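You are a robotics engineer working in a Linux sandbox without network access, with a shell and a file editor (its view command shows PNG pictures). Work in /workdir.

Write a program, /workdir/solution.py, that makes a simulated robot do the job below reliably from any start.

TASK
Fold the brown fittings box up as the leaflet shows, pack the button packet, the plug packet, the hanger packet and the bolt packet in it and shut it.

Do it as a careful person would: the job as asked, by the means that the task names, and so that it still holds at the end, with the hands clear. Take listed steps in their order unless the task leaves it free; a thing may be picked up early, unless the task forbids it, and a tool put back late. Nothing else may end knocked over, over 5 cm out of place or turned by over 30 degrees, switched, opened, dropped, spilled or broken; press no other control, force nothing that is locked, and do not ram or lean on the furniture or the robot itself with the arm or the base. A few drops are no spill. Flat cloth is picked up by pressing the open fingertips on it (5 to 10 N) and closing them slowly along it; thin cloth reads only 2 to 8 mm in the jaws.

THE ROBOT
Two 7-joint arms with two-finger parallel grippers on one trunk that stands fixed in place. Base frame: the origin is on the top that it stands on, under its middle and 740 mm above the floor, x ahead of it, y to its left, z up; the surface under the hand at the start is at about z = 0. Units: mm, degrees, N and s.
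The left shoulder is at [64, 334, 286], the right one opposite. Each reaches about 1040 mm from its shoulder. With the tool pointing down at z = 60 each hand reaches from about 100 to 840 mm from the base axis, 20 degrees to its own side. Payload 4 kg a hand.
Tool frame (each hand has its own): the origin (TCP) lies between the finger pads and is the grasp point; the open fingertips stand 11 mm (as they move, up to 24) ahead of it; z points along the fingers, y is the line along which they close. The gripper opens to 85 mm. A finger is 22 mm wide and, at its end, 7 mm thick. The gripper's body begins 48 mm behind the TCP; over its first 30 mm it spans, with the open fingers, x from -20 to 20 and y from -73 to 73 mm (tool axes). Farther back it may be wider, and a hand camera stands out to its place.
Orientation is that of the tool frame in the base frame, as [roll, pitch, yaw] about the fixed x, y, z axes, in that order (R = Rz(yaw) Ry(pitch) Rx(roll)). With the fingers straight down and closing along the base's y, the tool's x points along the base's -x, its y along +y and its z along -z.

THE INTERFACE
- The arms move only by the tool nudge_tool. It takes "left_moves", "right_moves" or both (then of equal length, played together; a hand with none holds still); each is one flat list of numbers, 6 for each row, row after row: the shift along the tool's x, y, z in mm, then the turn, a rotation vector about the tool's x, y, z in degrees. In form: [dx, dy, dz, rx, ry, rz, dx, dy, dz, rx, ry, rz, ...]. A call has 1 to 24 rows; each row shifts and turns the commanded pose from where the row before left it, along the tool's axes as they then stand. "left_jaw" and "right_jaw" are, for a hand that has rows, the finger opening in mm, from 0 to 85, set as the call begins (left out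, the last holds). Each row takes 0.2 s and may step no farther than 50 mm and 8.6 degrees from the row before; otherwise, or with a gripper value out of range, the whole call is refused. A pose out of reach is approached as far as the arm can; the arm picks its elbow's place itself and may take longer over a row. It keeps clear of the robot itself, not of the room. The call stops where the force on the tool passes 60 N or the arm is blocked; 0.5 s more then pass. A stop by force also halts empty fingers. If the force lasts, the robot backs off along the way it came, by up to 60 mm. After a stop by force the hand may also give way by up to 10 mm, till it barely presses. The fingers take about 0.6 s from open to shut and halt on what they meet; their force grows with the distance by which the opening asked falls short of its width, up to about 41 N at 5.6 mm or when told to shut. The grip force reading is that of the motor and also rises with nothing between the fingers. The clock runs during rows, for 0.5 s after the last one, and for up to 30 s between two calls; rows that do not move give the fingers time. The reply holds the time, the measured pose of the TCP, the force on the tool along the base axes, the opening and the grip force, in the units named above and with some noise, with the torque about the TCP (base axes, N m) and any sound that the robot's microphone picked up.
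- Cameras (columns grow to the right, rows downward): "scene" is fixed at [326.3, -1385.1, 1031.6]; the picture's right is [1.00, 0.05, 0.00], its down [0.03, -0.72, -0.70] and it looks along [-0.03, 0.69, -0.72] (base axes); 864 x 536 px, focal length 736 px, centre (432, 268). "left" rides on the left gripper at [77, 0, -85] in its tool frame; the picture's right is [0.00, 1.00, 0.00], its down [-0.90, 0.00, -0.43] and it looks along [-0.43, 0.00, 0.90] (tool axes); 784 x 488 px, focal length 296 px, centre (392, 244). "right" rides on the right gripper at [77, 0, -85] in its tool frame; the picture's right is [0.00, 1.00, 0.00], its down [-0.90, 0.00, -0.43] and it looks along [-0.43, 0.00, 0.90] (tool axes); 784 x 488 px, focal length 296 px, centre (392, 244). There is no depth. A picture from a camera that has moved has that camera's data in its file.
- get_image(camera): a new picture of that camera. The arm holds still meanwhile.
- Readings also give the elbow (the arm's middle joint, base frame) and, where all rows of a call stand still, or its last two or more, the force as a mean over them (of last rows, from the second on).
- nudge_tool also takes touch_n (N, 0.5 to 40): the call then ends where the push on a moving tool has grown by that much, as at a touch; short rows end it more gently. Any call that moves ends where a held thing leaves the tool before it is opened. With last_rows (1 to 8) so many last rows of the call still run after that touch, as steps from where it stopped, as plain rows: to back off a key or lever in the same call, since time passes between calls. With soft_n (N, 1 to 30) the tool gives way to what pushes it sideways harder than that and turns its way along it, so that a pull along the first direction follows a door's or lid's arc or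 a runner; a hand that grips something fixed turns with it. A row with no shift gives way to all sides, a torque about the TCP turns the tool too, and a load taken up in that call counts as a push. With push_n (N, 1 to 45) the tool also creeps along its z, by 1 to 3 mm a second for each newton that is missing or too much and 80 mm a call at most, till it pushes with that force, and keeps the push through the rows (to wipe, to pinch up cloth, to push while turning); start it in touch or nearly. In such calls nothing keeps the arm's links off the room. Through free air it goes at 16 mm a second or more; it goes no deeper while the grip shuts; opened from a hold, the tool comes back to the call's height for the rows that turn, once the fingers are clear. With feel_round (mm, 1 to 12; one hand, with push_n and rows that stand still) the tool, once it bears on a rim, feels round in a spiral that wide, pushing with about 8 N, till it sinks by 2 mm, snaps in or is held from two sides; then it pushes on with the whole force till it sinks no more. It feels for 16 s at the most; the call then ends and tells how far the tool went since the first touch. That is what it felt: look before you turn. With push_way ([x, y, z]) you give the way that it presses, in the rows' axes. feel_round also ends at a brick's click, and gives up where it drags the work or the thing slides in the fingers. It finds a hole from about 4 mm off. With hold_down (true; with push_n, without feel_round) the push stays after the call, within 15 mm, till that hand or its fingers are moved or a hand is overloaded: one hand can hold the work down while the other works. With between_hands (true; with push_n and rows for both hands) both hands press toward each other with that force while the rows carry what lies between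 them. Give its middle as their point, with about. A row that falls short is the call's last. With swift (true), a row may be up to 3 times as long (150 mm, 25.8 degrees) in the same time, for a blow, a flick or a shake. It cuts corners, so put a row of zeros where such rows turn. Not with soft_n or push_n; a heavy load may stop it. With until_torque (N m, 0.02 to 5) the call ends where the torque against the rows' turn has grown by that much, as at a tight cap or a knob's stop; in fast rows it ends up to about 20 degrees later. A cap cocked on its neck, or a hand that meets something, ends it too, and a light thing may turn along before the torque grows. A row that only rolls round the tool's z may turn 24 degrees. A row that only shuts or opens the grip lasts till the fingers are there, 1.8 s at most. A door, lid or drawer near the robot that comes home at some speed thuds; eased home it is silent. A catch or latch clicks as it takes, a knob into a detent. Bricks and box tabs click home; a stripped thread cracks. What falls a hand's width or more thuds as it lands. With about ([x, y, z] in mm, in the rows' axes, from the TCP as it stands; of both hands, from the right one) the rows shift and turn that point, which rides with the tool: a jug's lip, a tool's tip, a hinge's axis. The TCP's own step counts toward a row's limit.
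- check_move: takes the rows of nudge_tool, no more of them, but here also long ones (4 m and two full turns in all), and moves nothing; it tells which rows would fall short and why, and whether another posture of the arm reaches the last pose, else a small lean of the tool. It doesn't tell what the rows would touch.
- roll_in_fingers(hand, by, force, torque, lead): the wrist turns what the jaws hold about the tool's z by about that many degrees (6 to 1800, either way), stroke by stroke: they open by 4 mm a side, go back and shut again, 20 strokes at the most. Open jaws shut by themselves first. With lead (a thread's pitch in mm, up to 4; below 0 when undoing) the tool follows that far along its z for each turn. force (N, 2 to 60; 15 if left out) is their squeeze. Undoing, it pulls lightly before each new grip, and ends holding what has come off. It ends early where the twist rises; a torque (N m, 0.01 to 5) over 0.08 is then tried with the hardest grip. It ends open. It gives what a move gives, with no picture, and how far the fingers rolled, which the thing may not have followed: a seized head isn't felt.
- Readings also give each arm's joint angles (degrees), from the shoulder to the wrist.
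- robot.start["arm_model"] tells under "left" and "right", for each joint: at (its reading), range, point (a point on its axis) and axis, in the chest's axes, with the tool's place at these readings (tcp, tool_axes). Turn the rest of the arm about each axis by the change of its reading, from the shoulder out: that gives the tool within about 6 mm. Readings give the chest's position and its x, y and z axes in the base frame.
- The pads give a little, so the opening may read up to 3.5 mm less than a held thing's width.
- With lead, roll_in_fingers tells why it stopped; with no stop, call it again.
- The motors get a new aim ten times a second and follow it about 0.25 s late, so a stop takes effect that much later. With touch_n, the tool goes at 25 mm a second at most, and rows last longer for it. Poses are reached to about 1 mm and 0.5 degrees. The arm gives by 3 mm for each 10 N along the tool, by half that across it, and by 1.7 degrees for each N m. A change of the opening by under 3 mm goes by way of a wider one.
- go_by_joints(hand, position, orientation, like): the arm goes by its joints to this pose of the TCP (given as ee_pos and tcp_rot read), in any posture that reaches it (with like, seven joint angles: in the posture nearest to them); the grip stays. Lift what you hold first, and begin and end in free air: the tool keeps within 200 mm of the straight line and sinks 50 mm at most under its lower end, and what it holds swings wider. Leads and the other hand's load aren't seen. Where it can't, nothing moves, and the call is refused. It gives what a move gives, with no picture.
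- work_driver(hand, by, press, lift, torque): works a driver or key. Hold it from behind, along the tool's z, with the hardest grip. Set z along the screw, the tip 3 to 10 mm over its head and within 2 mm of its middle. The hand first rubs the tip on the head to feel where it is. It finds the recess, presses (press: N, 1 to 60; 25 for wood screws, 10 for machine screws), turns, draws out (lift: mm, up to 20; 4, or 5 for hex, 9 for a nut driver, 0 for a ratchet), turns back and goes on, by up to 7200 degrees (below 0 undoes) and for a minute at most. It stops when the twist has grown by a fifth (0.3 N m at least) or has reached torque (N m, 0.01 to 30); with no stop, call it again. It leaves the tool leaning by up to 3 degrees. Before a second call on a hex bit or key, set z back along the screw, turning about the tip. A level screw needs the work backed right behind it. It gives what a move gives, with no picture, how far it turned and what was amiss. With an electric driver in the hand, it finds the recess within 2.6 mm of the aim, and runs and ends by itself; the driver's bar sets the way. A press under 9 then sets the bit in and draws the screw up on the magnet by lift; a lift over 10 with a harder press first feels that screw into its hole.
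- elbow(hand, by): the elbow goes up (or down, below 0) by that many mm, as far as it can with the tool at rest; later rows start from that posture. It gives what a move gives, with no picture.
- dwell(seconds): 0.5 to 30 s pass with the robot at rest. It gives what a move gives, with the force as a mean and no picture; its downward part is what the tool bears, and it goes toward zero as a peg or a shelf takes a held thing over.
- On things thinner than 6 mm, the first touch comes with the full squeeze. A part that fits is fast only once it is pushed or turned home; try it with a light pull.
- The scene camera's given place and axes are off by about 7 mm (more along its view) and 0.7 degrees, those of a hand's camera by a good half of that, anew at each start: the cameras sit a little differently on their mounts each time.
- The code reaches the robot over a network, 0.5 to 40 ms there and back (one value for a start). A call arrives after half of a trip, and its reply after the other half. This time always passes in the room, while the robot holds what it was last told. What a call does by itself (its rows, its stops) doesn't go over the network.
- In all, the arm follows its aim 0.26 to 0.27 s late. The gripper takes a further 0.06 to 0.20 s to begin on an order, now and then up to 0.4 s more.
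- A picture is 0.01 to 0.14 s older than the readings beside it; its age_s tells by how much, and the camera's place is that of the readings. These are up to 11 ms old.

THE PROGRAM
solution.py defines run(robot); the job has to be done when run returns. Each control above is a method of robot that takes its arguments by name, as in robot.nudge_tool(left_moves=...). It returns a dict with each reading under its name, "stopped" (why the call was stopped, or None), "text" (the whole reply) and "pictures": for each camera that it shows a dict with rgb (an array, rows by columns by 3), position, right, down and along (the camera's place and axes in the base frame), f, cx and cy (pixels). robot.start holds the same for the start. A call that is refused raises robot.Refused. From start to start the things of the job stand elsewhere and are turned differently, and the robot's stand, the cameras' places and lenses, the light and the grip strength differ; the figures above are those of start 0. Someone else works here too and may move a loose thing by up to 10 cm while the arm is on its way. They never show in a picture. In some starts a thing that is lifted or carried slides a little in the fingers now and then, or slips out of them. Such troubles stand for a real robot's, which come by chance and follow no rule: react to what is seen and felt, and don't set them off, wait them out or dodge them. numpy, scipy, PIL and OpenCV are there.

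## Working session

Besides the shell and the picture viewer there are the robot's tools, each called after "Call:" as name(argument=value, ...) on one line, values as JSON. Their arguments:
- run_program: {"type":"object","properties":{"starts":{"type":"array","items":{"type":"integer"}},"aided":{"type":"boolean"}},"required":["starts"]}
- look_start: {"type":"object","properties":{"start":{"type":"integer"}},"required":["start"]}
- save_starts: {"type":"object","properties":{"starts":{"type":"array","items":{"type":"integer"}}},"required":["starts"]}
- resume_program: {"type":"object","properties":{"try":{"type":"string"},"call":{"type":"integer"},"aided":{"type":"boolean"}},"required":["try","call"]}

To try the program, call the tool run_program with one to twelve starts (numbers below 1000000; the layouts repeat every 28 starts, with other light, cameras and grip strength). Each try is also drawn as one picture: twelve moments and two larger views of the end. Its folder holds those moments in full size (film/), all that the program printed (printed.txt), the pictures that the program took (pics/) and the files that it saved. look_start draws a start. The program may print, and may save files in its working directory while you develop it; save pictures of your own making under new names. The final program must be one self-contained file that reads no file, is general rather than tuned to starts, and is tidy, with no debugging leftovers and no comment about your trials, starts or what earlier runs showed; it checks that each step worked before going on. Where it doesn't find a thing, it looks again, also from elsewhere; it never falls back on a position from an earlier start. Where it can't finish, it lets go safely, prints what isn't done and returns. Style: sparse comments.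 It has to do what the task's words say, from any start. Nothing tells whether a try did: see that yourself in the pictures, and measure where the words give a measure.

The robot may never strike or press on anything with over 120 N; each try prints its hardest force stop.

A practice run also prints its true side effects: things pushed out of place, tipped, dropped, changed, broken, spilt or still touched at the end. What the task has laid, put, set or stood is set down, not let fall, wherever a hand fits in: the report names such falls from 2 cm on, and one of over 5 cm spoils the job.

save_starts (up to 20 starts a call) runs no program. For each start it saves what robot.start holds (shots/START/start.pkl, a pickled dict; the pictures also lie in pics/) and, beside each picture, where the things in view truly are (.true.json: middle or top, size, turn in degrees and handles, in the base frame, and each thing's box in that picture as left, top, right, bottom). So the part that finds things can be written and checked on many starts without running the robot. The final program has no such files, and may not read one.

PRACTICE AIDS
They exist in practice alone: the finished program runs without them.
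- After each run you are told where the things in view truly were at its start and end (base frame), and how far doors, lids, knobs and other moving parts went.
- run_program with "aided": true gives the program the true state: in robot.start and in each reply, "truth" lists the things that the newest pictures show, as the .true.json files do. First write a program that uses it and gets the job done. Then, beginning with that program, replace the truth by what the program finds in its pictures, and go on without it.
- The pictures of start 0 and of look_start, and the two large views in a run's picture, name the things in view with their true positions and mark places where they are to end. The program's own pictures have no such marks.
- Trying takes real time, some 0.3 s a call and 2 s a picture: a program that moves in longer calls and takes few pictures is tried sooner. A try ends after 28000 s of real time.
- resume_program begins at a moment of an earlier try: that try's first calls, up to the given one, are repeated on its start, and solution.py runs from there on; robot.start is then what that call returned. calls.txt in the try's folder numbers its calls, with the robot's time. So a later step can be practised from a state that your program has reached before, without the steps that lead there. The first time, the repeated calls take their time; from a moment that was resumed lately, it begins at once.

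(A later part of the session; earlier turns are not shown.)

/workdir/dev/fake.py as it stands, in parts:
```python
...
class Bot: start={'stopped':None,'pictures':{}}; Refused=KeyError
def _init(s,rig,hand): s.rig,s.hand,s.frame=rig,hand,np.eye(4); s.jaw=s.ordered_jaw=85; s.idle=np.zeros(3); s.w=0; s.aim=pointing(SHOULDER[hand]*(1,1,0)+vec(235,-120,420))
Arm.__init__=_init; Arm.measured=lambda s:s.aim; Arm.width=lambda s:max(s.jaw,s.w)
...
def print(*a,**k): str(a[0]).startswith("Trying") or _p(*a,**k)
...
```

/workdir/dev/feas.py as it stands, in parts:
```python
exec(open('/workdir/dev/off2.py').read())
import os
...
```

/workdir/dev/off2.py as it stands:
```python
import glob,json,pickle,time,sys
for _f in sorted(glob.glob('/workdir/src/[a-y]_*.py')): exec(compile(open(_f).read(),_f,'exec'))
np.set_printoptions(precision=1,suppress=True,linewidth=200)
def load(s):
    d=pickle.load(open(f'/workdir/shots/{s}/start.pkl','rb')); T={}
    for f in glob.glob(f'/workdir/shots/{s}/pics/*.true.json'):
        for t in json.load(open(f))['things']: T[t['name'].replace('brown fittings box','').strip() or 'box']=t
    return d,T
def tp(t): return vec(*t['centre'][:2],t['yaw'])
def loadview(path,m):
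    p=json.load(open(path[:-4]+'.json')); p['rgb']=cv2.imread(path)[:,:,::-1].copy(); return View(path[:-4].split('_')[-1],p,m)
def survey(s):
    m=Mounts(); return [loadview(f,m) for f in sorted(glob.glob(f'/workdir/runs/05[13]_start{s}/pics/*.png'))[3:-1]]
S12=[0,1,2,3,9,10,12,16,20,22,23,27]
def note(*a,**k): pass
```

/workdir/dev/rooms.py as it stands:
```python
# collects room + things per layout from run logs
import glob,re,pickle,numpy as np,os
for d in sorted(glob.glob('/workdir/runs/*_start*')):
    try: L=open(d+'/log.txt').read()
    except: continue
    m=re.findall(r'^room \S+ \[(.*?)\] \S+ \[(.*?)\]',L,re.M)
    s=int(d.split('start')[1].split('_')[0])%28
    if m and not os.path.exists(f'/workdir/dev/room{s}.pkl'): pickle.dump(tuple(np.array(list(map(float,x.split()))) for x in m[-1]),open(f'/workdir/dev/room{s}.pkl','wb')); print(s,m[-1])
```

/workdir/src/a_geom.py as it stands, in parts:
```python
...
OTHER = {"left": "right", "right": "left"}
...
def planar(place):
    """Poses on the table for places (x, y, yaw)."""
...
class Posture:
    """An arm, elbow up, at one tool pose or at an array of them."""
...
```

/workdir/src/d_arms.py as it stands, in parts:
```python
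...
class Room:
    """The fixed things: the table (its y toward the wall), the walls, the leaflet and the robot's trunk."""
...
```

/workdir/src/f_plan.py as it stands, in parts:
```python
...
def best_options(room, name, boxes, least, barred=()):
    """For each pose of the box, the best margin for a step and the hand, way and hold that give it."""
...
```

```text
truly, at the end (base frame, mm): brown fittings box middle [316.0, -304.0, 2.0], turned -151.0 degrees; button packet middle [520.0, -820.0, 10.0], turned 180.0 degrees; brown fittings box inside top [317.0, -306.0, 3.0], turned -151.0 degrees; plug packet middle [651.0, -557.0, 9.0], turned 131.0 degrees; hanger packet middle [720.0, -480.0, 9.0], turned 60.0 degrees; bolt packet middle [340.0, -1.0, 9.0], turned 120.0 degrees; brown fittings box inner wall middle [264.0, -210.0, 75.0], turned to 1.5 degrees (shut 90.0, open 0.0); brown fittings box wall top middle [261.0, -205.0, 46.0], turned to 49.3 degrees (shut 90.0, open 0.0); brown fittings box right side middle [236.0, -349.0, 28.0], turned to 78.8 degrees (shut 90.0, open 0.0); brown fittings box right back ear middle [301.0, -407.0, 33.0], turned to 81.8 degrees (shut 90.0, open 0.0); brown fittings box front wall middle [269.0, -219.0, 22.0], turned to 51.5 degrees (shut 90.0, open 0.0); brown fittings box left front ear middle [334.0, -200.0, 35.0], turned to 81.5 degrees (shut 90.0, open 0.0); brown fittings box right front ear middle [221.0, -263.0, 33.0], turned to 81.7 degrees (shut 90.0, open 0.0); brown fittings box back wall middle [369.0, -399.0, 2.0], turned to -0.0 degrees (shut 90.0, open 0.0); brown fittings box left back ear middle [415.0, -346.0, 35.0], turned to 79.0 degrees (shut 90.0, open 0.0); brown fittings box left side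 middle [399.0, -259.0, 27.0], turned to 74.0 degrees (shut 90.0, open 0.0)
truly, parts that move: brown fittings box inner wall turns from 90 (shut) to 0 (open) degrees: -0 at the start, -0 to 11.6 on the way, 1.5 at the end; brown fittings box wall top turns from 90 (shut) to 0 (open) degrees: -0 at the start, -0 to 85.4 on the way, 49.3 at the end; brown fittings box front wall turns from 90 (shut) to 0 (open) degrees: -0 at the start, -0 to 91.3 on the way, 51.5 at the end; brown fittings box right front ear turns from 90 (shut) to 0 (open) degrees: -0 at the start, -0.1 to 139.7 on the way, 81.7 at the end; brown fittings box left front ear turns from 90 (shut) to 0 (open) degrees: -0 at the start, -0 to 140.2 on the way, 81.5 at the end; brown fittings box right side turns from 90 (shut) to 0 (open) degrees: -0 at the start, -0 to 134.2 on the way, 78.8 at the end; brown fittings box left side turns from 90 (shut) to 0 (open) degrees: 0 at the start, 0 to 126.8 on the way, 74 at the end; brown fittings box right back ear turns from 90 (shut) to 0 (open) degrees: 0 at the start, -0.1 to 140.7 on the way, 81.8 at the end
Trying again: stopped in row 4 (left hand): the arm was blocked; the commanded pose is now the measured one
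Trying again: stopped in row 4 (left hand): the arm was blocked; the commanded pose is now the measured one

start 8: the program ran to its end; ended at 1232 s after 634 calls; force stops 0; side effects: none; picture: runs/058_start8/film.png
truly, at the start (base frame, mm): brown fittings box middle [227.0, -448.0, 2.0], turned 38.0 degrees; button packet middle [595.0, -680.0, 10.0], turned 43.0 degrees; brown fittings box inside top [226.0, -447.0, 3.0], turned 38.0 degrees; plug packet middle [449.0, -488.0, 9.0], turned -113.0 degrees; hanger packet middle [531.0, -553.0, 9.0], turned -124.0 degrees; bolt packet middle [419.0, -649.0, 9.0], turned 162.0 degrees; brown fittings box inner wall middle [330.0, -580.0, 2.0], turned to -0.0 degrees (shut 90.0, open 0.0); brown fittings box wall top middle [312.0, -557.0, 2.0], turned to -0.0 degrees (shut 90.0, open 0.0); brown fittings box right front ear middle [382.0, -463.0, 2.0], turned to -0.0 degrees (shut 90.0, open 0.0); box leaflet middle [392.0, -58.0, 133.0], turned -32.0 degrees; brown fittings box front wall middle [294.0, -533.0, 2.0], turned to -0.0 degrees (shut 90.0, open 0.0); brown fittings box left front ear middle [204.0, -602.0, 2.0], turned to -0.0 degrees (shut 90.0, open 0.0); brown fittings box right side middle [316.0, -378.0, 2.0], turned to -0.0 degrees (shut 90.0, open 0.0); brown fittings box left side middle [138.0, -517.0, 2.0], turned to -0.0 degrees (shut 90.0, open 0.0); brown fittings box right back ear middle [250.0, -294.0, 2.0], turned to 0.0 degrees (shut 90.0, open 0.0); brown fittings box back wall middle [160.0, -362.0, 2.0], turned to -0.0 degrees (shut 90.0, open 0.0)
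truly, at the end (base frame, mm): brown fittings box middle [412.0, -357.0, 2.0], turned 158.0 degrees; button packet middle [431.0, -404.0, 13.0], turned -21.0 degrees; brown fittings box inside top [411.0, -358.0, 3.0], turned 158.0 degrees; plug packet middle [361.0, -375.0, 12.0], turned 157.0 degrees; hanger packet middle [453.0, -348.0, 12.0], turned 158.0 degrees; bolt packet middle [383.0, -318.0, 12.0], turned 158.0 degrees; brown fittings box lid middle [409.0, -363.0, 55.0], turned to 92.1 degrees (shut 90.0, open 0.0); brown fittings box wall top middle [441.0, -284.0, 55.0], turned to 80.1 degrees (shut 90.0, open 0.0); brown fittings box front wall middle [443.0, -281.0, 28.0], turned to 89.5 degrees (shut 90.0, open 0.0); brown fittings box lid flap middle [438.0, -292.0, 33.0], turned to 87.6 degrees (shut 90.0, open 0.0); brown fittings box inner wall middle [440.0, -288.0, 30.0], turned to 99.0 degrees (shut 90.0, open 0.0); brown fittings box right front ear middle [388.0, -262.0, 28.0], turned to 89.6 degrees (shut 90.0, open 0.0); brown fittings box back wall middle [380.0, -433.0, 28.0], turned to 87.6 degrees (shut 90.0, open 0.0); brown fittings box right lid wing middle [334.0, -329.0, 34.0], turned to 88.8 degrees (shut 90.0, open 0.0); brown fittings box left lid wing middle [486.0, -391.0, 34.0], turned to 91.2 degrees (shut 90.0, open 0.0); brown fittings box right back ear middle [329.0, -407.0, 28.0], turned to 89.7 degrees (shut 90.0, open 0.0)
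truly, parts that move: brown fittings box inner wall turns from 90 (shut) to 0 (open) degrees: -0 at the start, -0 to 108.7 on the way, 99 at the end; brown fittings box wall top turns from 90 (shut) to 0 (open) degrees: -0 at the start, -0 to 96.3 on the way, 80.1 at the end; brown fittings box right front ear turns from 90 (shut) to 0 (open) degrees: -0 at the start, -0 to 138.7 on the way, 89.6 at the end; brown fittings box front wall turns from 90 (shut) to 0 (open) degrees: -0 at the start, -0.1 to 91.1 on the way, 89.5 at the end; brown fittings box left front ear turns from 90 (shut) to 0 (open) degrees: -0 at the start, -0 to 139.5 on the way, 89.6 at the end; brown fittings box right side turns from 90 (shut) to 0 (open) degrees: -0 at the start, -0 to 121.5 on the way, 89.3 at the end; brown fittings box left side turns from 90 (shut) to 0 (open) degrees: -0 at the start, -0 to 129.7 on the way, 89.3 at the end; brown fittings box right back ear turns from 90 (shut) to 0 (open) degrees: 0 at the start, 0 to 137 on the way, 89.7 at the end
Trying again: the button packet isn't between the fingers

start 11: the program ran to its end; ended at 1179 s after 644 calls; force stops 0; side effects: none; picture: runs/058_start11/film.png
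truly, at the start (base frame, mm): brown fittings box middle [304.0, -366.0, 2.0], turned 30.0 degrees; button packet middle [448.0, -570.0, 10.0], turned 35.0 degrees; brown fittings box inside top [303.0, -365.0, 3.0], turned 30.0 degrees; plug packet middle [539.0, -445.0, 9.0], turned -71.0 degrees; hanger packet middle [609.0, -669.0, 9.0], turned -121.0 degrees; bolt packet middle [489.0, -632.0, 9.0], turned -109.0 degrees; box leaflet middle [421.0, -62.0, 133.0], turned -53.0 degrees; brown fittings box inner wall middle [388.0, -511.0, 2.0], turned to -0.0 degrees (shut 90.0, open 0.0); brown fittings box wall top middle [373.0, -486.0, 2.0], turned to -0.0 degrees (shut 90.0, open 0.0); brown fittings box front wall middle [358.0, -460.0, 2.0], turned to -0.0 degrees (shut 90.0, open 0.0); brown fittings box right front ear middle [455.0, -402.0, 2.0], turned to -0.0 degrees (shut 90.0, open 0.0); brown fittings box right lid wing middle [284.0, -129.0, 2.0], turned to 0.0 degrees (shut 90.0, open 0.0); brown fittings box right side middle [401.0, -309.0, 2.0], turned to -0.0 degrees (shut 90.0, open 0.0); brown fittings box left front ear middle [260.0, -516.0, 2.0], turned to -0.0 degrees (shut 90.0, open 0.0); brown fittings box right back ear middle [347.0, -217.0, 2.0], turned to 0.0 degrees (shut 90.0, open 0.0); brown fittings box left side middle [206.0, -423.0, 2.0], turned to -0.0 degrees (shut 90.0, open 0.0)
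truly, at the end (base frame, mm): brown fittings box middle [424.0, -398.0, 2.0], turned 179.0 degrees; button packet middle [461.0, -439.0, 13.0], turned 1.0 degrees; brown fittings box inside top [424.0, -400.0, 3.0], turned 179.0 degrees; plug packet middle [386.0, -435.0, 12.0], turned 179.0 degrees; hanger packet middle [465.0, -376.0, 12.0], turned 179.0 degrees; bolt packet middle [386.0, -374.0, 12.0], turned 179.0 degrees; brown fittings box wall top middle [425.0, -319.0, 55.0], turned to 82.1 degrees (shut 90.0, open 0.0); brown fittings box lid middle [424.0, -405.0, 54.0], turned to 93.0 degrees (shut 90.0, open 0.0); brown fittings box front wall middle [425.0, -316.0, 28.0], turned to 89.5 degrees (shut 90.0, open 0.0); brown fittings box inner wall middle [425.0, -323.0, 29.0], turned to 97.1 degrees (shut 90.0, open 0.0); brown fittings box lid flap middle [425.0, -328.0, 31.0], turned to 86.7 degrees (shut 90.0, open 0.0); brown fittings box right front ear middle [368.0, -319.0, 28.0], turned to 89.6 degrees (shut 90.0, open 0.0); brown fittings box back wall middle [423.0, -481.0, 28.0], turned to 87.7 degrees (shut 90.0, open 0.0); brown fittings box right lid wing middle [342.0, -401.0, 33.0], turned to 88.0 degrees (shut 90.0, open 0.0); brown fittings box left lid wing middle [507.0, -403.0, 33.0], turned to 89.0 degrees (shut 90.0, open 0.0); brown fittings box right back ear middle [366.0, -476.0, 28.0], turned to 89.6 degrees (shut 90.0, open 0.0)
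truly, parts that move: brown fittings box inner wall turns from 90 (shut) to 0 (open) degrees: -0 at the start, -0 to 100.1 on the way, 97.1 at the end; brown fittings box wall top turns from 90 (shut) to 0 (open) degrees: -0 at the start, -0 to 97.2 on the way, 82.1 at the end; brown fittings box front wall turns from 90 (shut) to 0 (open) degrees: -0 at the start, -0 to 91.2 on the way, 89.5 at the end; brown fittings box right front ear turns from 90 (shut) to 0 (open) degrees: -0 at the start, -0 to 139 on the way, 89.6 at the end; brown fittings box right lid wing turns from 90 (shut) to 0 (open) degrees: 0 at the start, 0 to 146.3 on the way, 88 at the end; brown fittings box right side turns from 90 (shut) to 0 (open) degrees: -0 at the start, -0 to 131.4 on the way, 89.4 at the end; brown fittings box left front ear turns from 90 (shut) to 0 (open) degrees: -0 at the start, -0 to 138 on the way, 89.6 at the end; brown fittings box right back ear turns from 90 (shut) to 0 (open) degrees: 0 at the start, 0 to 141.9 on the way, 89.6 at the end
Trying again: the button packet isn't between the fingers
Trying again: stopped (right hand): the held thing left the tool; the commanded pose is now the measured one

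start 13: the program ran to its end; ended at 350 s after 138 calls; force stops 0; side effects: none; picture: runs/058_start13/film.png
truly, at the start (base frame, mm): brown fittings box middle [267.0, -236.0, 2.0], turned 66.0 degrees; button packet middle [317.0, -600.0, 10.0], turned 155.0 degrees; brown fittings box inside top [265.0, -236.0, 3.0], turned 66.0 degrees; plug packet middle [266.0, -490.0, 9.0], turned 18.0 degrees; hanger packet middle [563.0, -404.0, 9.0], turned 147.0 degrees; bolt packet middle [475.0, -500.0, 9.0], turned -33.0 degrees; box leaflet middle [497.0, -81.0, 133.0], turned -46.0 degrees; brown fittings box right side middle [313.0, -133.0, 2.0], turned to -0.0 degrees (shut 90.0, open 0.0); brown fittings box right front ear middle [411.0, -176.0, 2.0], turned to -0.0 degrees (shut 90.0, open 0.0); brown fittings box right back ear middle [214.0, -90.0, 2.0], turned to 0.0 degrees (shut 90.0, open 0.0); brown fittings box left front ear middle [320.0, -383.0, 2.0], turned to -0.0 degrees (shut 90.0, open 0.0); brown fittings box front wall middle [366.0, -280.0, 2.0], turned to -0.0 degrees (shut 90.0, open 0.0); brown fittings box wall top middle [393.0, -292.0, 2.0], turned to -0.0 degrees (shut 90.0, open 0.0); brown fittings box back wall middle [168.0, -193.0, 2.0], turned to -0.0 degrees (shut 90.0, open 0.0); brown fittings box inner wall middle [420.0, -304.0, 2.0], turned to -0.0 degrees (shut 90.0, open 0.0); brown fittings box right lid wing middle [112.0, -56.0, 2.0], turned to 0.0 degrees (shut 90.0, open 0.0)
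truly, at the end (base frame, mm): brown fittings box middle [266.0, -237.0, 2.0], turned 67.0 degrees; button packet middle [719.0, -440.0, 10.0], turned 0.0 degrees; brown fittings box inside top [265.0, -236.0, 3.0], turned 67.0 degrees; plug packet middle [541.0, -699.0, 9.0], turned 0.0 degrees; hanger packet middle [718.0, -320.0, 9.0], turned 0.0 degrees; bolt packet middle [476.0, -504.0, 9.0], turned -33.0 degrees; brown fittings box right side middle [304.0, -151.0, 27.0], turned to 75.4 degrees (shut 90.0, open 0.0); brown fittings box right back ear middle [205.0, -109.0, 27.0], turned to 0.0 degrees (shut 90.0, open 0.0); brown fittings box right front ear middle [402.0, -194.0, 27.0], turned to 0.0 degrees (shut 90.0, open 0.0); box leaflet middle [497.0, -81.0, 133.0], turned -46.0 degrees; brown fittings box back wall middle [167.0, -194.0, 2.0], turned to 0.0 degrees (shut 90.0, open 0.0); brown fittings box front wall middle [366.0, -280.0, 2.0], turned to 0.1 degrees (shut 90.0, open 0.0); brown fittings box right lid wing middle [110.0, -58.0, 2.0], turned to -0.0 degrees (shut 90.0, open 0.0); brown fittings box left front ear middle [320.0, -383.0, 2.0], turned to 0.0 degrees (shut 90.0, open 0.0); brown fittings box inner wall middle [420.0, -304.0, 2.0], turned to -0.0 degrees (shut 90.0, open 0.0); brown fittings box wall top middle [393.0, -292.0, 2.0], turned to -0.0 degrees (shut 90.0, open 0.0)
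truly, parts that move: brown fittings box right side turns from 90 (shut) to 0 (open) degrees: -0 at the start, -0 to 129.6 on the way, 75.4 at the end; brown fittings box right front ear turns from 90 (shut) to 0 (open) degrees: -0 at the start, -0 to -0 on the way, 0 at the end; brown fittings box right back ear turns from 90 (shut) to 0 (open) degrees: 0 at the start, 0 to 0 on the way, 0 at the end; brown fittings box left front ear turns from 90 (shut) to 0 (open) degrees: -0 at the start, -0 to -0 on the way, 0 at the end; brown fittings box front wall turns from 90 (shut) to 0 (open) degrees: -0 at the start, -0 to 0.1 on the way, 0.1 at the end; brown fittings box wall top turns from 90 (shut) to 0 (open) degrees: -0 at the start, -0 to -0 on the way, -0 at the end; brown fittings box back wall turns from 90 (shut) to 0 (open) degrees: -0 at the start, -0 to -0 on the way, 0 at the end; brown fittings box inner wall turns from 90 (shut) to 0 (open) degrees: -0 at the start, -0 to -0 on the way, -0 at the end
Trying again: the right arm found no way
Trying again: the right arm found no way

start 14: the program ran to its end; ended at 1124 s after 571 calls; force stops 0; side effects: none; picture: runs/058_start14/film.png
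truly, at the start (base frame, mm): brown fittings box middle [113.0, -177.0, 2.0], turned -179.0 degrees; button packet middle [188.0, 271.0, 10.0], turned 27.0 degrees; brown fittings box inside top [113.0, -179.0, 3.0], turned -179.0 degrees; plug packet middle [244.0, 72.0, 9.0], turned -180.0 degrees; hanger packet middle [115.0, 110.0, 9.0], turned 52.0 degrees; bolt packet middle [25.0, 240.0, 9.0], turned 155.0 degrees; brown fittings box left front ear middle [224.0, -68.0, 2.0], turned to -0.0 degrees (shut 90.0, open 0.0); brown fittings box left side middle [226.0, -175.0, 2.0], turned to -0.0 degrees (shut 90.0, open 0.0); brown fittings box left back ear middle [228.0, -283.0, 2.0], turned to 0.0 degrees (shut 90.0, open 0.0)
truly, at the end (base frame, mm): brown fittings box middle [250.0, 103.0, 2.0], turned -178.0 degrees; button packet middle [180.0, 280.0, 10.0], turned 42.0 degrees; brown fittings box inside top [250.0, 101.0, 3.0], turned -178.0 degrees; plug packet middle [318.0, -580.0, 9.0], turned 180.0 degrees; hanger packet middle [-1.0, 140.0, 9.0], turned 60.0 degrees; bolt packet middle [27.0, 239.0, 9.0], turned 154.0 degrees; brown fittings box right side middle [163.0, 101.0, 28.0], turned to 88.7 degrees (shut 90.0, open 0.0); brown fittings box wall top middle [248.0, 182.0, 55.0], turned to 82.0 degrees (shut 90.0, open 0.0); brown fittings box front wall middle [248.0, 185.0, 28.0], turned to 89.5 degrees (shut 90.0, open 0.0); brown fittings box inner wall middle [248.0, 178.0, 29.0], turned to 97.2 degrees (shut 90.0, open 0.0); brown fittings box right back ear middle [194.0, 19.0, 29.0], turned to 80.9 degrees (shut 90.0, open 0.0); brown fittings box back wall middle [253.0, -4.0, 10.0], turned to 18.5 degrees (shut 90.0, open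 0.0); brown fittings box left side middle [337.0, 106.0, 28.0], turned to 88.7 degrees (shut 90.0, open 0.0); brown fittings box left back ear middle [311.0, 22.0, 29.0], turned to 81.0 degrees (shut 90.0, open 0.0); brown fittings box right lid wing middle [175.0, -104.0, 57.0], turned to 91.8 degrees (shut 90.0, open 0.0); box leaflet middle [-170.0, -92.0, 133.0], turned 92.0 degrees
truly, parts that move: brown fittings box left front ear turns from 90 (shut) to 0 (open) degrees: -0 at the start, -0 to 140.5 on the way, 89.9 at the end; brown fittings box left side turns from 90 (shut) to 0 (open) degrees: -0 at the start, -0 to 131.4 on the way, 88.7 at the end; brown fittings box left back ear turns from 90 (shut) to 0 (open) degrees: 0 at the start, 0 to 139.3 on the way, 81 at the end; brown fittings box inner wall turns from 90 (shut) to 0 (open) degrees: -0 at the start, -0 to 100.8 on the way, 97.2 at the end; brown fittings box wall top turns from 90 (shut) to 0 (open) degrees: -0 at the start, -0.1 to 96.6 on the way, 82 at the end; brown fittings box front wall turns from 90 (shut) to 0 (open) degrees: -0 at the start, -0 to 91.2 on the way, 89.5 at the end; brown fittings box right front ear turns from 90 (shut) to 0 (open) degrees: -0 at the start, -0 to 141 on the way, 89.9 at the end; brown fittings box right side turns from 90 (shut) to 0 (open) degrees: -0 at the start, -0 to 131.9 on the way, 88.7 at the end
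Trying again: the right arm found no way
Trying again: the right arm found no way

start 17: the program ran to its end; ended at 1423 s after 700 calls; force stops 0; side effects: none; picture: runs/058_start17/film.png
truly, at the start (base frame, mm): brown fittings box middle [213.0, -182.0, 2.0], turned -166.0 degrees; button packet middle [155.0, 195.0, 10.0], turned 154.0 degrees; brown fittings box inside top [214.0, -184.0, 3.0], turned -166.0 degrees; plug packet middle [189.0, 93.0, 9.0], turned 41.0 degrees; hanger packet middle [79.0, 155.0, 9.0], turned 87.0 degrees; bolt packet middle [295.0, 135.0, 9.0], turned 140.0 degrees; brown fittings box left back ear middle [349.0, -259.0, 2.0], turned to 0.0 degrees (shut 90.0, open 0.0); brown fittings box left side middle [323.0, -155.0, 2.0], turned to -0.0 degrees (shut 90.0, open 0.0); brown fittings box left lid wing middle [365.0, -366.0, 2.0], turned to 0.0 degrees (shut 90.0, open 0.0); brown fittings box left front ear middle [297.0, -50.0, 2.0], turned to -0.0 degrees (shut 90.0, open 0.0); brown fittings box back wall middle [239.0, -287.0, 2.0], turned to -0.0 degrees (shut 90.0, open 0.0); brown fittings box lid middle [264.0, -387.0, 2.0], turned to 0.0 degrees (shut 90.0, open 0.0); brown fittings box inner wall middle [173.0, -19.0, 2.0], turned to -0.0 degrees (shut 90.0, open 0.0); brown fittings box lid flap middle [288.0, -482.0, 2.0], turned to 0.0 degrees (shut 90.0, open 0.0); brown fittings box front wall middle [187.0, -77.0, 2.0], turned to -0.0 degrees (shut 90.0, open 0.0)
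truly, at the end (base frame, mm): brown fittings box middle [271.0, 88.0, 2.0], turned 175.0 degrees; button packet middle [303.0, 53.0, 13.0], turned 175.0 degrees; brown fittings box inside top [271.0, 86.0, 3.0], turned 175.0 degrees; plug packet middle [229.0, 59.0, 12.0], turned 175.0 degrees; hanger packet middle [306.0, 111.0, 12.0], turned 175.0 degrees; bolt packet middle [232.0, 118.0, 12.0], turned 175.0 degrees; brown fittings box lid middle [270.0, 81.0, 55.0], turned to 92.3 degrees (shut 90.0, open 0.0); brown fittings box wall top middle [278.0, 166.0, 55.0], turned to 82.5 degrees (shut 90.0, open 0.0); brown fittings box front wall middle [279.0, 170.0, 28.0], turned to 89.5 degrees (shut 90.0, open 0.0); brown fittings box lid flap middle [277.0, 158.0, 33.0], turned to 87.4 degrees (shut 90.0, open 0.0); brown fittings box inner wall middle [278.0, 163.0, 29.0], turned to 96.6 degrees (shut 90.0, open 0.0); brown fittings box left front ear middle [335.0, 161.0, 28.0], turned to 89.6 degrees (shut 90.0, open 0.0); brown fittings box back wall middle [263.0, 6.0, 28.0], turned to 87.6 degrees (shut 90.0, open 0.0); brown fittings box left lid wing middle [353.0, 77.0, 34.0], turned to 89.0 degrees (shut 90.0, open 0.0); brown fittings box left back ear middle [321.0, 5.0, 28.0], turned to 89.6 degrees (shut 90.0, open 0.0); brown fittings box left side middle [357.0, 80.0, 28.0], turned to 89.3 degrees (shut 90.0, open 0.0)
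truly, parts that move: brown fittings box left back ear turns from 90 (shut) to 0 (open) degrees: 0 at the start, -11.6 to 140.2 on the way, 89.6 at the end; brown fittings box left side turns from 90 (shut) to 0 (open) degrees: -0 at the start, -0 to 128.1 on the way, 89.3 at the end; brown fittings box left lid wing turns from 90 (shut) to 0 (open) degrees: 0 at the start, 0 to 151.8 on the way, 89 at the end; brown fittings box left front ear turns from 90 (shut) to 0 (open) degrees: -0 at the start, -0 to 138.9 on the way, 89.6 at the end; brown fittings box back wall turns from 90 (shut) to 0 (open) degrees: -0 at the start, -0.3 to 90.5 on the way, 87.6 at the end; brown fittings box lid turns from 90 (shut) to 0 (open) degrees: 0 at the start, -9.2 to 92.3 on the way, 92.3 at the end; brown fittings box inner wall turns from 90 (shut) to 0 (open) degrees: -0 at the start, -0 to 99.7 on the way, 96.6 at the end; brown fittings box lid flap turns from 90 (shut) to 0 (open) degrees: 0 at the start, 0 to 114.7 on the way, 87.4 at the end
Trying again: the plug packet isn't between the fingers
Trying again: something was in the right hand's way

start 24: the program ran to its end; ended at 1480 s after 733 calls; force stops 1, the hardest at 60 N; side effects: none; picture: runs/058_start24/film.png
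truly, at the start (base frame, mm): brown fittings box middle [69.0, 176.0, 2.0], turned 1.0 degrees; button packet middle [214.0, -253.0, 10.0], turned 64.0 degrees; plug packet middle [248.0, -18.0, 9.0], turned -79.0 degrees; hanger packet middle [81.0, -183.0, 9.0], turned 139.0 degrees; bolt packet middle [92.0, -77.0, 9.0], turned -150.0 degrees; box leaflet middle [410.0, 151.0, 133.0], turned -87.0 degrees; brown fittings box right side middle [182.0, 177.0, 2.0], turned to -0.0 degrees (shut 90.0, open 0.0); brown fittings box right back ear middle [181.0, 285.0, 2.0], turned to 0.0 degrees (shut 90.0, open 0.0); brown fittings box right front ear middle [183.0, 70.0, 2.0], turned to -0.0 degrees (shut 90.0, open 0.0)
truly, at the end (base frame, mm): brown fittings box middle [206.0, -93.0, 2.0], turned -170.0 degrees; button packet middle [250.0, -123.0, 13.0], turned -170.0 degrees; brown fittings box inside top [207.0, -94.0, 3.0], turned -170.0 degrees; plug packet middle [177.0, -138.0, 12.0], turned -169.0 degrees; hanger packet middle [239.0, -63.0, 12.0], turned -170.0 degrees; bolt packet middle [162.0, -76.0, 12.0], turned -170.0 degrees; brown fittings box lid middle [208.0, -100.0, 54.0], turned to 92.4 degrees (shut 90.0, open 0.0); brown fittings box wall top middle [193.0, -15.0, 55.0], turned to 77.9 degrees (shut 90.0, open 0.0); brown fittings box front wall middle [192.0, -12.0, 28.0], turned to 89.6 degrees (shut 90.0, open 0.0); brown fittings box inner wall middle [193.0, -19.0, 30.0], turned to 101.1 degrees (shut 90.0, open 0.0); brown fittings box lid flap middle [194.0, -24.0, 32.0], turned to 87.3 degrees (shut 90.0, open 0.0); brown fittings box left lid wing middle [288.0, -82.0, 34.0], turned to 90.2 degrees (shut 90.0, open 0.0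); brown fittings box back wall middle [221.0, -174.0, 28.0], turned to 87.6 degrees (shut 90.0, open 0.0); brown fittings box left back ear middle [277.0, -160.0, 28.0], turned to 89.8 degrees (shut 90.0, open 0.0); brown fittings box left side middle [292.0, -78.0, 28.0], turned to 89.3 degrees (shut 90.0, open 0.0); brown fittings box right lid wing middle [127.0, -111.0, 34.0], turned to 90.7 degrees (shut 90.0, open 0.0)
truly, parts that move: brown fittings box right side turns from 90 (shut) to 0 (open) degrees: -0 at the start, -0 to 132.3 on the way, 89 at the end; brown fittings box right back ear turns from 90 (shut) to 0 (open) degrees: 0 at the start, 0 to 136.5 on the way, 89.7 at the end; brown fittings box right front ear turns from 90 (shut) to 0 (open) degrees: -0 at the start, -0 to 137.3 on the way, 89.6 at the end; brown fittings box inner wall turns from 90 (shut) to 0 (open) degrees: -0 at the start, -0 to 109.6 on the way, 101.1 at the end; brown fittings box wall top turns from 90 (shut) to 0 (open) degrees: -0 at the start, -0 to 97.2 on the way, 77.9 at the end; brown fittings box front wall turns from 90 (shut) to 0 (open) degrees: -0 at the start, -0 to 90.9 on the way, 89.6 at the end; brown fittings box left front ear turns from 90 (shut) to 0 (open) degrees: -0 at the start, -0 to 140.2 on the way, 89.6 at the end; brown fittings box left side turns from 90 (shut) to 0 (open) degrees: -0 at the start, -0 to 132.2 on the way, 89.3 at the end
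Trying again: stopped in row 9 (left hand): the force on the tool passed its limit at 60 N (the readings are from after the stop); the commanded pose is now the measured one
```

```bash
cd /workdir; sed -i 's/s.idle=np.zeros(3);/s.idle=np.zeros(3); s.push_way=None;/' dev/fake.py; python3 dev/rooms.py >/dev/null; sed -i "s/l\[:170\]/re.sub(r'; the commanded.*one| t [0-9.]+ cpu [0-9]+| .the readings.*stop.','',l)[:120]/" sm; ./sm 058 | grep -v '^ *$' | tr -s ' \n' ' ' | sed 's/ref\([0-9]*\) /ref\1\n/g'
```

```text
0 (L0) P P P drag si si ea ea ea P mv ea fr in wi wi !173 FAILED the card's edge slipped off the finger call 458 pry < perform < fold < advance wi !200 FAILED the card's edge slipped off the finger call 510 pry < perform < fold < advance wi fl !230 FAILED the panel wasn't felt to bend call 584 perform < fold < advance < finish END t 1129.1 cpu 89 err2.1 sh0.7 ref0
3 (L3) P si P mv si ea ea ea mv ea fr in wi fl mv wi ba P !166 FAILED the bolt packet isn't between the fingers call 517 shift_packet < park < advance < finish P pa !187 FAILED stopped in row 6 (right hand): the held thing left the tool call 575 play < move < shift_packet < pack pa li END t 1360.4 cpu 109 err1.5 sh0.73 ref1
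4 (L4) P si P P mv si ea mv ea ea ea fr in wi fl mv wi ba pa li !211 FAILED something was in the right hand's way call 620 lower < perform < fold < advance li END t 1312.4 cpu 109 err2.1 sh0.49 ref0
5 (L5) P P si P mv si ea ea ea mv ea fr in !120 FAILED the inner wall jammed call 339 perform < fold < advance < finish in !128 FAILED the box isn't where it was call 356 check_box < approach < take_hold < fold P P mv in !159 FAILED the inner wall jammed call 430 perform < fold < advance < finish END t 859.7 cpu 89 err2.0 sh0.59 ref0
6 (L6) P P P P drag si si ea mv ea ea ea fr in !143 FAILED the inner wall jammed call 383 perform < fold < advance < finish in !163 FAILED the inner wall jammed call 429 perform < fold < advance < finish in wi !205 FAILED the card's edge slipped off the finger call 526 pry < perform < fold < advance END t 1046.8 cpu 98 err1.5 sh0.78 ref0
7 (L7) P P drag si si ea ea ea P mv ea fr in !114 FAILED stopped in row 4 (left hand): the arm was blocked call 338 play < move < perform < fold in !129 FAILED stopped in row 4 (left hand): the arm was blocked call 374 play < move < perform < fold in !144 FAILED stopped in row 4 (left hand): the arm was blocked (upper arm on something outside) call 410 play < move < perform END t 834.5 cpu 93 err1.9 sh0.53 ref0
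8 (L8) P P P drag si si ea ea ea mv ea fr in wi fl mv wi ba pa !193 FAILED the button packet isn't between the fingers call 521 shift_packet < pack < advance < finish pa li END t 1231.7 cpu 95 err2.1 sh0.6 ref0
11 (L11) P P !15 FAILED the button packet isn't between the fingers call 39 shift_packet < park < advance < finish P si P !39 FAILED stopped (right hand): the held thing left the tool call 105 jump < travel < shift_packet < park P mv si ea ea ea ea mv fr in wi wi fl ba mv pa li END t 1178.9 cpu 94 err2.2 sh0.58 ref0
13 (L13) P si P P P !36 FAILED the right arm found no way call 104 travel < travel < shift_packet < park P !46 FAILED the right arm found no way call 121 travel < travel < shift_packet < park P !56 FAILED the right arm found no way call 138 travel < travel < shift_packet < park END t 350.4 cpu 130 err1.2 sh0.75 ref0
14 (L14) P P si mv si ea ea mv ea ea fr in wi fl P mv wi ba P !196 FAILED the right arm found no way call 557 travel < travel < shift_packet < park !202 FAILED the right arm found no way call 563 travel < travel < hover < aim_at_packet !208 FAILED the right arm found no way call 569 travel < travel < hover < aim_at_packet END t 1118.3 cpu 110 err2.3 sh0.7 ref2
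17 (L17) P !11 FAILED the plug packet isn't between the fingers call 29 shift_packet < park < advance < finish P si P P P mv si ea ea mv ea ea fr in wi fl mv wi ba pa li !226 FAILED something was in the right hand's way call 653 lower < perform < fold < advance li END t 1422.9 cpu 115 err3.1 sh0.65 ref1
24 (L24) P P si P P mv si ea ea ea mv ea fr in wi fl mv wi ba !183 FAILED stopped in row 9 (left hand): the force on the tool passed its limit at 60 N call 535 play < move < perform < fol ba pa li END t 1480.1 cpu 96 err2.5 sh0.45 ref0
```

```bash
cd /workdir && cat > lg <<'E'
#!/bin/bash
# lg RUN START RANGES : compact log lines
sed -n "$3" /workdir/runs/$1_start$2/log.txt | sed -E 's/^ +//; s/\| tip //; s/ doubt [0-9.]+ share/ sh/; s/; the commanded.*one//; s/-0 /0 /g' | cut -c1-${4:-125}; echo
E
chmod +x lg; ./lg 058 0 '150,162p;219,229p'; ./lg 058 6 '184,194p'; ./lg 058 5 '108,119p'; ./lg 058 6 '131,142p'; ./lg 058 7 '108,112p'
```

```text
lifted 90 247 34 e 6 2 1 F 8 1 3 w 41.1 rlw=47 box [0.2 1.5 0.6]
bent 32 245 17 e 1 0 2 F -1 0 4 w 40.1 rlw=155 box [0.2 1.5 0.6]
eased -15 193 9 e 0 3 8 F 0 2 10 w 0.0 rlw=91 box [0.3 2.8 0.7]
== (wing -1) call 417 t 851.8 cpu 81
check_box [-0.6 -0.5 0.3] sh 0.71 pic82 ERR [0.5 -1.4 -0.2]
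bear 26 165 10 e 0 2 9 F 0 -1 8 w 0.0 box [0.0 2.2 0.2]
hold 23 26 165 9 e 0 3 8 F -3 -4 20 w 0.0 box [0.0 2.2 0.2]
check_box [0.5 -1.7 0.2] sh 0.76 pic85 ERR [0.5 -0.5 -0.0]
pry 0.14 8 -103 246 2 e -4 1 1 F -6 1 0 w 41.0 box [0.0 1.3 -0.9]
pry 0.14 11.0 -101 247 3 e -5 2 1 F -8 3 1 w 41.0 box [0.9 0.7 -0.9]
pry 0.14 13.3 -100 248 3 e -6 2 1 F -10 3 1 w 41.2 box [0.9 0.7 -0.9]
pry 0.14 15.0 -98 248 3 e -6 3 1 F -10 4 0 w 41.2 box [2.2 1.0 -1.1]
lifted -78 245 33 e 1 0 0 F -1 0 0 w 39.9 box [2.2 1.0 -1.6]
== flap call 557 t 1070.2 cpu 88
check_box [-2.9 -0.6 -0.5] sh 0.81 pic115 ERR [1.2 -0.8 0.5]
bear 0 181 10 e 0 1 8 F 0 -3 8 w 0.0 box [-0.7 1.7 -0.5]
hold 23 0 182 9 e 0 3 8 F -2 -8 21 w 0.0 box [-1.1 3.1 -0.5]
hold 23 0 182 9 e 1 8 8 F -1 0 22 w 0.0 box [-1.1 3.1 -0.5]
check_box [1.3 -2.4 -0.0] sh 0.70 pic118 ERR [1.2 -0.3 0.5]
pry 0.04 8 0 311 3 e 0 6 1 F 0 8 0 w 41.3 lf=2 box [-0.3 -0.2 -0.5]
pry 0.04 10.3 0 310 4 e 0 7 3 F 1 9 0 w 41.3 lf=4 box [-0.8 -1.0 -0.5]
pry 0.04 12.1 0 310 4 e 0 8 2 F 0 11 1 w 41.4 box [-0.8 -1.0 -0.5]
lifted 0 293 36 e 0 5 3 F 1 6 4 w 40.8 lf=51 box [-0.8 -1.0 -0.5]
bent 0 253 33 e 0 0 1 F 0 0 2 w 39.6 lf=114 box [-0.8 -1.0 -0.5]

roll 17 7 0 -74 8 e 0 1 1 F 1 2 3 w 19.5 iw=94 wt=75 box [0.4 0.1 0.1]
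roll 12 7 -1 -77 9 e -1 0 1 F 2 1 4 w 11.7 iw=109 wt=69 box [1.0 0.8 0.1]
roll 0 7 -1 -78 9 e -1 0 1 F 0 -1 5 w 9.8 iw=111 box [1.0 0.8 0.1]
HEARD click, click
click 2 0 -76 56 e 0 1 10 F 0 -4 12 w 0.0 iw=99 wt=80 box [1.0 0.8 0.1]
== (wing 1) call 489 t 985.8 cpu 98
check_box [-0.5 0.2 0.2] sh 0.87 pic99 ERR [-0.8 -1.3 0.0]
bear -24 167 10 e 0 2 9 F -1 -3 8 w 0.0 box [0.7 2.7 -0.0]
hold 23 -24 167 9 e 0 3 9 F -2 -4 20 w 0.0 box [0.7 2.7 -0.0]
check_box [1.9 -2.6 -0.2] sh 0.78 pic102 ERR [-0.4 0.5 -0.2]
pry 0.14 8 101 246 4 e 2 1 3 F 1 0 6 w 40.4 box [0.4 -0.5 0.2]

check_box [-0.6 3.5 0.4] sh 0.88 pic65 ERR [0.3 -1.4 0.3]
pinch 88 15 30 e 1 0 -1 F -1 -2 2 w 3.3 rs=90 box [0.6 1.0 -0.0]
check_box [-1.0 -0.4 0.1] sh 0.88 pic68 ERR [0.5 -1.0 0.1]
up 0 -106 83 e 0 0 1 F -1 -1 1 w 0.2 fw=76 iw=5 lfe=85 rfe=89 wt=5 box [-0.1 1.9 -0.4]
over 0 -48 61 e 0 1 6 F 0 -5 8 w 0.2 fw=91 iw=10 lfe=117 ls=87 rfe=112 wt=78 box [-0.8 5.4 -1.2]
free -1 -196 91 e 0 0 0 F 1 2 -1 w 0.2 fw=51 iw=2 lfe=82 ls=75 rfe=87 wt=42 box [-0.1 1.9 -0.4]
in -4 -60 60 e 0 0 1 F 0 -1 0 w 55.1 fw=90 iw=5 lfe=106 ls=77 rfe=90 wt=57 box [-0.7 3.2 -0.9]
roll 48 42 -3 -61 55 e 0 0 1 F -1 0 2 w 48.5 fw=88 iw=7 ls=81 wt=71 box [-0.1 1.9 -0.1]
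roll 44 42 -4 -60 55 e -2 2 4 F -2 3 6 w 45.5 fw=90 iw=10 lfe=112 ls=84 wt=73 box [-0.1 1.9 -0.4]
roll 44 42 -4 -61 50 e -4 0 3 F -2 0 4 w 44.6 ls=90 wt=84 box [-0.1 1.9 -0.1]
roll 40 40 -4 -61 50 e -4 3 7 F -4 -1 14 w 41.4 ls=92 wt=87 box [0.8 1.5 -0.0]
roll 37 24 -4 -61 49 e -4 4 22 F -6 -9 36 w 40.3 iw=27 lfe=110 rfe=100 wt=78 box [0.8 1.5 -0.0]

check_box [-0.5 1.1 0.5] sh 0.93 pic68 ERR [-0.5 -0.4 0.1]
pinch 86 16 32 e -1 1 1 F 0 0 2 w 3.4 fw=16 rs=89 box [-0.9 0.3 -0.1]
check_box [1.2 0.9 -0.1] sh 0.94 pic71 ERR [-0.5 -0.2 0.0]
up 0 -106 77 e 0 0 -1 F 0 -2 1 w 0.1 fw=75 iw=5 lfe=85 ls=74 rfe=89 wt=6 box [0.4 1.6 -0.4]
over 1 -48 58 e 1 1 7 F -1 -3 9 w 0.1 fw=91 iw=10 lfe=115 ls=86 rfe=107 wt=77 box [1.6 4.5 -1.2]
free -1 -195 88 e -1 1 0 F 0 0 0 w 0.1 fw=51 iw=2 lfe=81 ls=76 rfe=87 wt=42 box [1.1 1.0 -0.0]
in 1 -60 56 e 1 0 0 F 1 -2 2 w 55.1 fw=90 iw=5 lfe=106 rfe=90 wt=57 box [1.1 1.0 -0.0]
roll 48 42 1 -61 53 e 1 1 2 F -1 0 4 w 48.4 iw=7 lfe=108 ls=80 wt=66 box [1.1 1.0 -0.2]
roll 44 42 1 -61 53 e 1 1 5 F 0 0 5 w 45.3 iw=9 lfe=111 ls=83 wt=71 box [1.1 1.0 -0.2]
roll 44 42 1 -61 48 e 1 0 4 F 1 -1 5 w 44.6 iw=11 ls=89 wt=81 box [1.1 1.0 -0.2]
roll 40 40 0 -61 47 e 0 2 8 F 1 0 9 w 40.1 ls=92 wt=87 box [1.1 1.0 -0.2]
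roll 37 24 0 -61 47 e 0 3 23 F -3 -8 30 w 39.6 iw=19 rfe=92 wt=83 box [1.1 1.0 -0.2]

pinch 86 15 31 e 0 0 0 F 0 1 -1 w 2.8 rs=90 box [-0.5 -0.0 0.1]
check_box [-0.0 -0.1 -0.1] sh 0.89 pic70 ERR [0.5 0.1 -0.3]
up -1 -106 81 e -1 0 0 F 0 -1 0 w 0.1 fw=77 iw=5 lfe=85 rfe=89 wt=5 box [-0.5 -0.1 -0.5]
over 1 -47 60 e 1 2 5 F 0 -4 8 w 0.1 fw=91 iw=10 lfe=118 ls=88 rfe=110 wt=80 box [-0.8 3.5 -0.9]
free 0 -196 92 e 0 0 1 F -1 0 0 w 0.1 fw=52 iw=2 lfe=82 ls=74 rfe=87 wt=43 box [-0.5 -0.1 0.0]
```

```bash
cd /workdir && cat > dev/tab.py <<'E'
# tab.py RUNGLOB step keys : one line per attempt of a step
import sys,glob,re; A=sys.argv[1:]; sys.argv=sys.argv[:1]
exec(open('/workdir/dev/off2.py').read())
for d in sorted(glob.glob(f'/workdir/runs/{A[0]}')):
    room=None
    for b in open(d+'/log.txt').read().split('\n== ')[1:]:
        if not b.strip('(').startswith(A[1]): continue
        w=b[:b.index(' call')].strip('()').split(); name=w[0] if len(w)==1 else (w[0],*map(int,w[1:])); c=re.search(r'call (\d+)',b)[1]
        st=pickle.load(open(f'{d}/state{c}.pkl','rb')); room=room or Room(*st['room']); B=planar(st['place']); m,ch=best_options(room,name,B[None],1)
        if not ch[0] or 'barred' in b: continue
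        hand,way,hold=ch[0]; sp=Posture(hand,B@np.array(way.poses)).span; hs=Posture(OTHER[hand],B@hold.poses[1]).span; ang={}; out=[]
        for l in b.splitlines():
            ang.update(re.findall(r'(\w+)=(-?\d+)',l))
            if re.match(r' +(%s)'%A[2],l): out.append('/'.join(re.search(r' F (\S+ \S+ \S+)',l)[1].replace(' ',',') if k=='F' else re.search(r'tip \S+ \S+ (\S+)',l)[1] if k=='z' else ang.get(k,'') for k in A[3].split()).strip('/'))
        print(d.split('start')[1],c,'FAIL' if 'FAILED' in b else 'ok',hand[0],f"sk{getattr(getattr(way,'pad',0),'skew','')},{getattr(getattr(way,'pad',0),'flip','')} sp{sp.min():.0f}-{sp.max():.0f} h{hs:.0f},{hold.lean}",*out)
E
python3 dev/tab.py '05[78]*' inner 'over|free|roll 40|roll 37' 'z wt iw'
```

```text
15 386 ok l sk18,1 sp278-395 h281,28 58/86/10 92/48/2 45/96/14 29/96/38
27 253 ok r sk-18,1 sp257-351 h422,0 58/88/9 91/49/2 47/87/15 26/96/43
3 434 ok l sk0,1 sp393-592 h271,28 56/82/10 88/45/2 47/88/12 24/88/47
0 340 ok l sk0,1 sp405-672 h268,14 57/81/9 88/44/2 47/88/11 40/65/54
11 340 ok l sk0,-1 sp420-682 h373,28 57/80/10 89/43/2 44/88/14 22/96/42
14 315 ok r sk-18,-1 sp280-438 h541,28 58/86/10 92/48/2 48/86/17 28/88/49
17 370 ok l sk18,1 sp400-631 h273,28 59/83/10 92/46/2 49/88/13 27/95/45
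24 348 ok r sk18,1 sp259-546 h589,0 57/88/9 92/49/2 47/89/18 27/97/40
3 319 ok l sk0,1 sp394-594 h274,28 57/82/10 88/45/2 46/88/11 23/91/47
4 337 ok l sk18,1 sp418-630 h272,28 59/82/10 92/45/2 47/90/13 32/97/35
5 309 FAIL l sk18,1 sp348-638 h274,28 61/78/10 91/42/2 50/87/10 49/78/27
5 349 FAIL l sk18,1 sp345-636 h272,28
5 399 FAIL l sk0,-1 sp427-686 h389,28 58/70/23 90/48/16 45/76/30 43/69/43
6 354 FAIL l sk0,-1 sp424-683 h369,28 58/77/10 88/42/2 47/87/11 47/83/19
6 397 FAIL l sk0,-1 sp423-683 h373,28 57/82/10 89/49/6 48/81/20 46/78/27
6 439 ok l sk0,-1 sp421-683 h375,28 56/81/15 87/49/10 44/85/19 23/95/43
7 315 FAIL l sk18,1 sp337-628 h314,28 60/80/10 92/43/2
7 350 FAIL l sk18,1 sp339-629 h316,28 59/84/8 91/48/2
7 386 FAIL l sk18,1 sp339-630 h315,28 59/85/7 93/49/2
8 326 ok l sk0,1 sp433-693 h306,14 59/75/11 88/41/2 47/88/12 46/83/20
```

```bash
cd /workdir && python3 dev/tab.py '05[78]*' inner 'in |roll 40|roll 37' 'ls rs lfe rfe' | cut -d' ' -f1,3,5,7-; ./lg 058 8 '/== inner/,/click 2/p' | grep -E "roll (40|37|33|25)"; ./lg 058 7 '113,114p;143p' 160
```

```text
15 ok sk18,1 h281,28 89/80/90/103 89/92/90/95 89/90/90/90
27 ok sk-18,1 h422,0 89/79/90/103 89/92/90/104 89/90/90/90
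3 ok sk0,1 h271,28 90/79/90/105 90/92/90/110 90/89/90/91
0 ok sk0,1 h268,14 77/90/106/90 92/90/109/90 92/90/104/100
11 ok sk0,-1 h373,28 77/89/106/90 92/89/104/90 90/89/90/90
14 ok sk-18,-1 h541,28 79/90/105/90 92/90/106/90 89/90/90/90
17 ok sk18,1 h273,28 90/79/90/104 90/92/90/106 90/90/90/90
24 ok sk18,1 h589,0 80/89/105/90 91/89/103/90 91/89/90/90
3 ok sk0,1 h274,28 90/78/90/105 90/92/90/109 90/89/90/90
4 ok sk18,1 h272,28 89/80/90/104 89/92/90/102 89/90/90/90
5 FAIL sk18,1 h274,28 77/90/106/90 92/90/112/90 92/90/110/100
5 FAIL sk18,1 h272,28
5 FAIL sk0,-1 h389,28 75/90/101/89 92/90/109/90 92/90/107/90
6 FAIL sk0,-1 h369,28 76/89/106/90 92/89/111/90 92/89/111/92
6 FAIL sk0,-1 h373,28 76//107/90 92//112/92 92//110/96
6 ok sk0,-1 h375,28 76//102/89 92//105/89 90//90/89
7 FAIL sk18,1 h314,28
7 FAIL sk18,1 h316,28
7 FAIL sk18,1 h315,28
8 ok sk0,1 h306,14 78/90/105/90 92/90/109/90 92/90/109/90
roll 40 40 1 -61 47 e 0 3 7 F 1 1 6 w 40.7 iw=12 lfe=109 ls=92 wt=88 box [0.4 1.9 -0.6]
roll 37 24 1 -61 46 e 1 4 23 F -3 -7 26 w 39.9 iw=20 wt=83 box [0.4 1.9 -0.6]
roll 33 8 -1 -67 8 e -1 0 0 F 1 1 0 w 33.3 iw=56 lfe=90 ls=90 wt=96 box [0.6 0.5 0.3]
roll 25 7 -1 -70 8 e -1 1 1 F 0 3 2 w 27.5 iw=64 box [0.6 0.5 0.3]
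STOP 338 stopped in row 4 (left hand): the arm was blocked
FAILED stopped in row 4 (left hand): the arm was blocked call 338 t 717.9 cpu 86 play < move < perform < fold
STOP 410 stopped in row 4 (left hand): the arm was blocked (upper arm on something outside)
```

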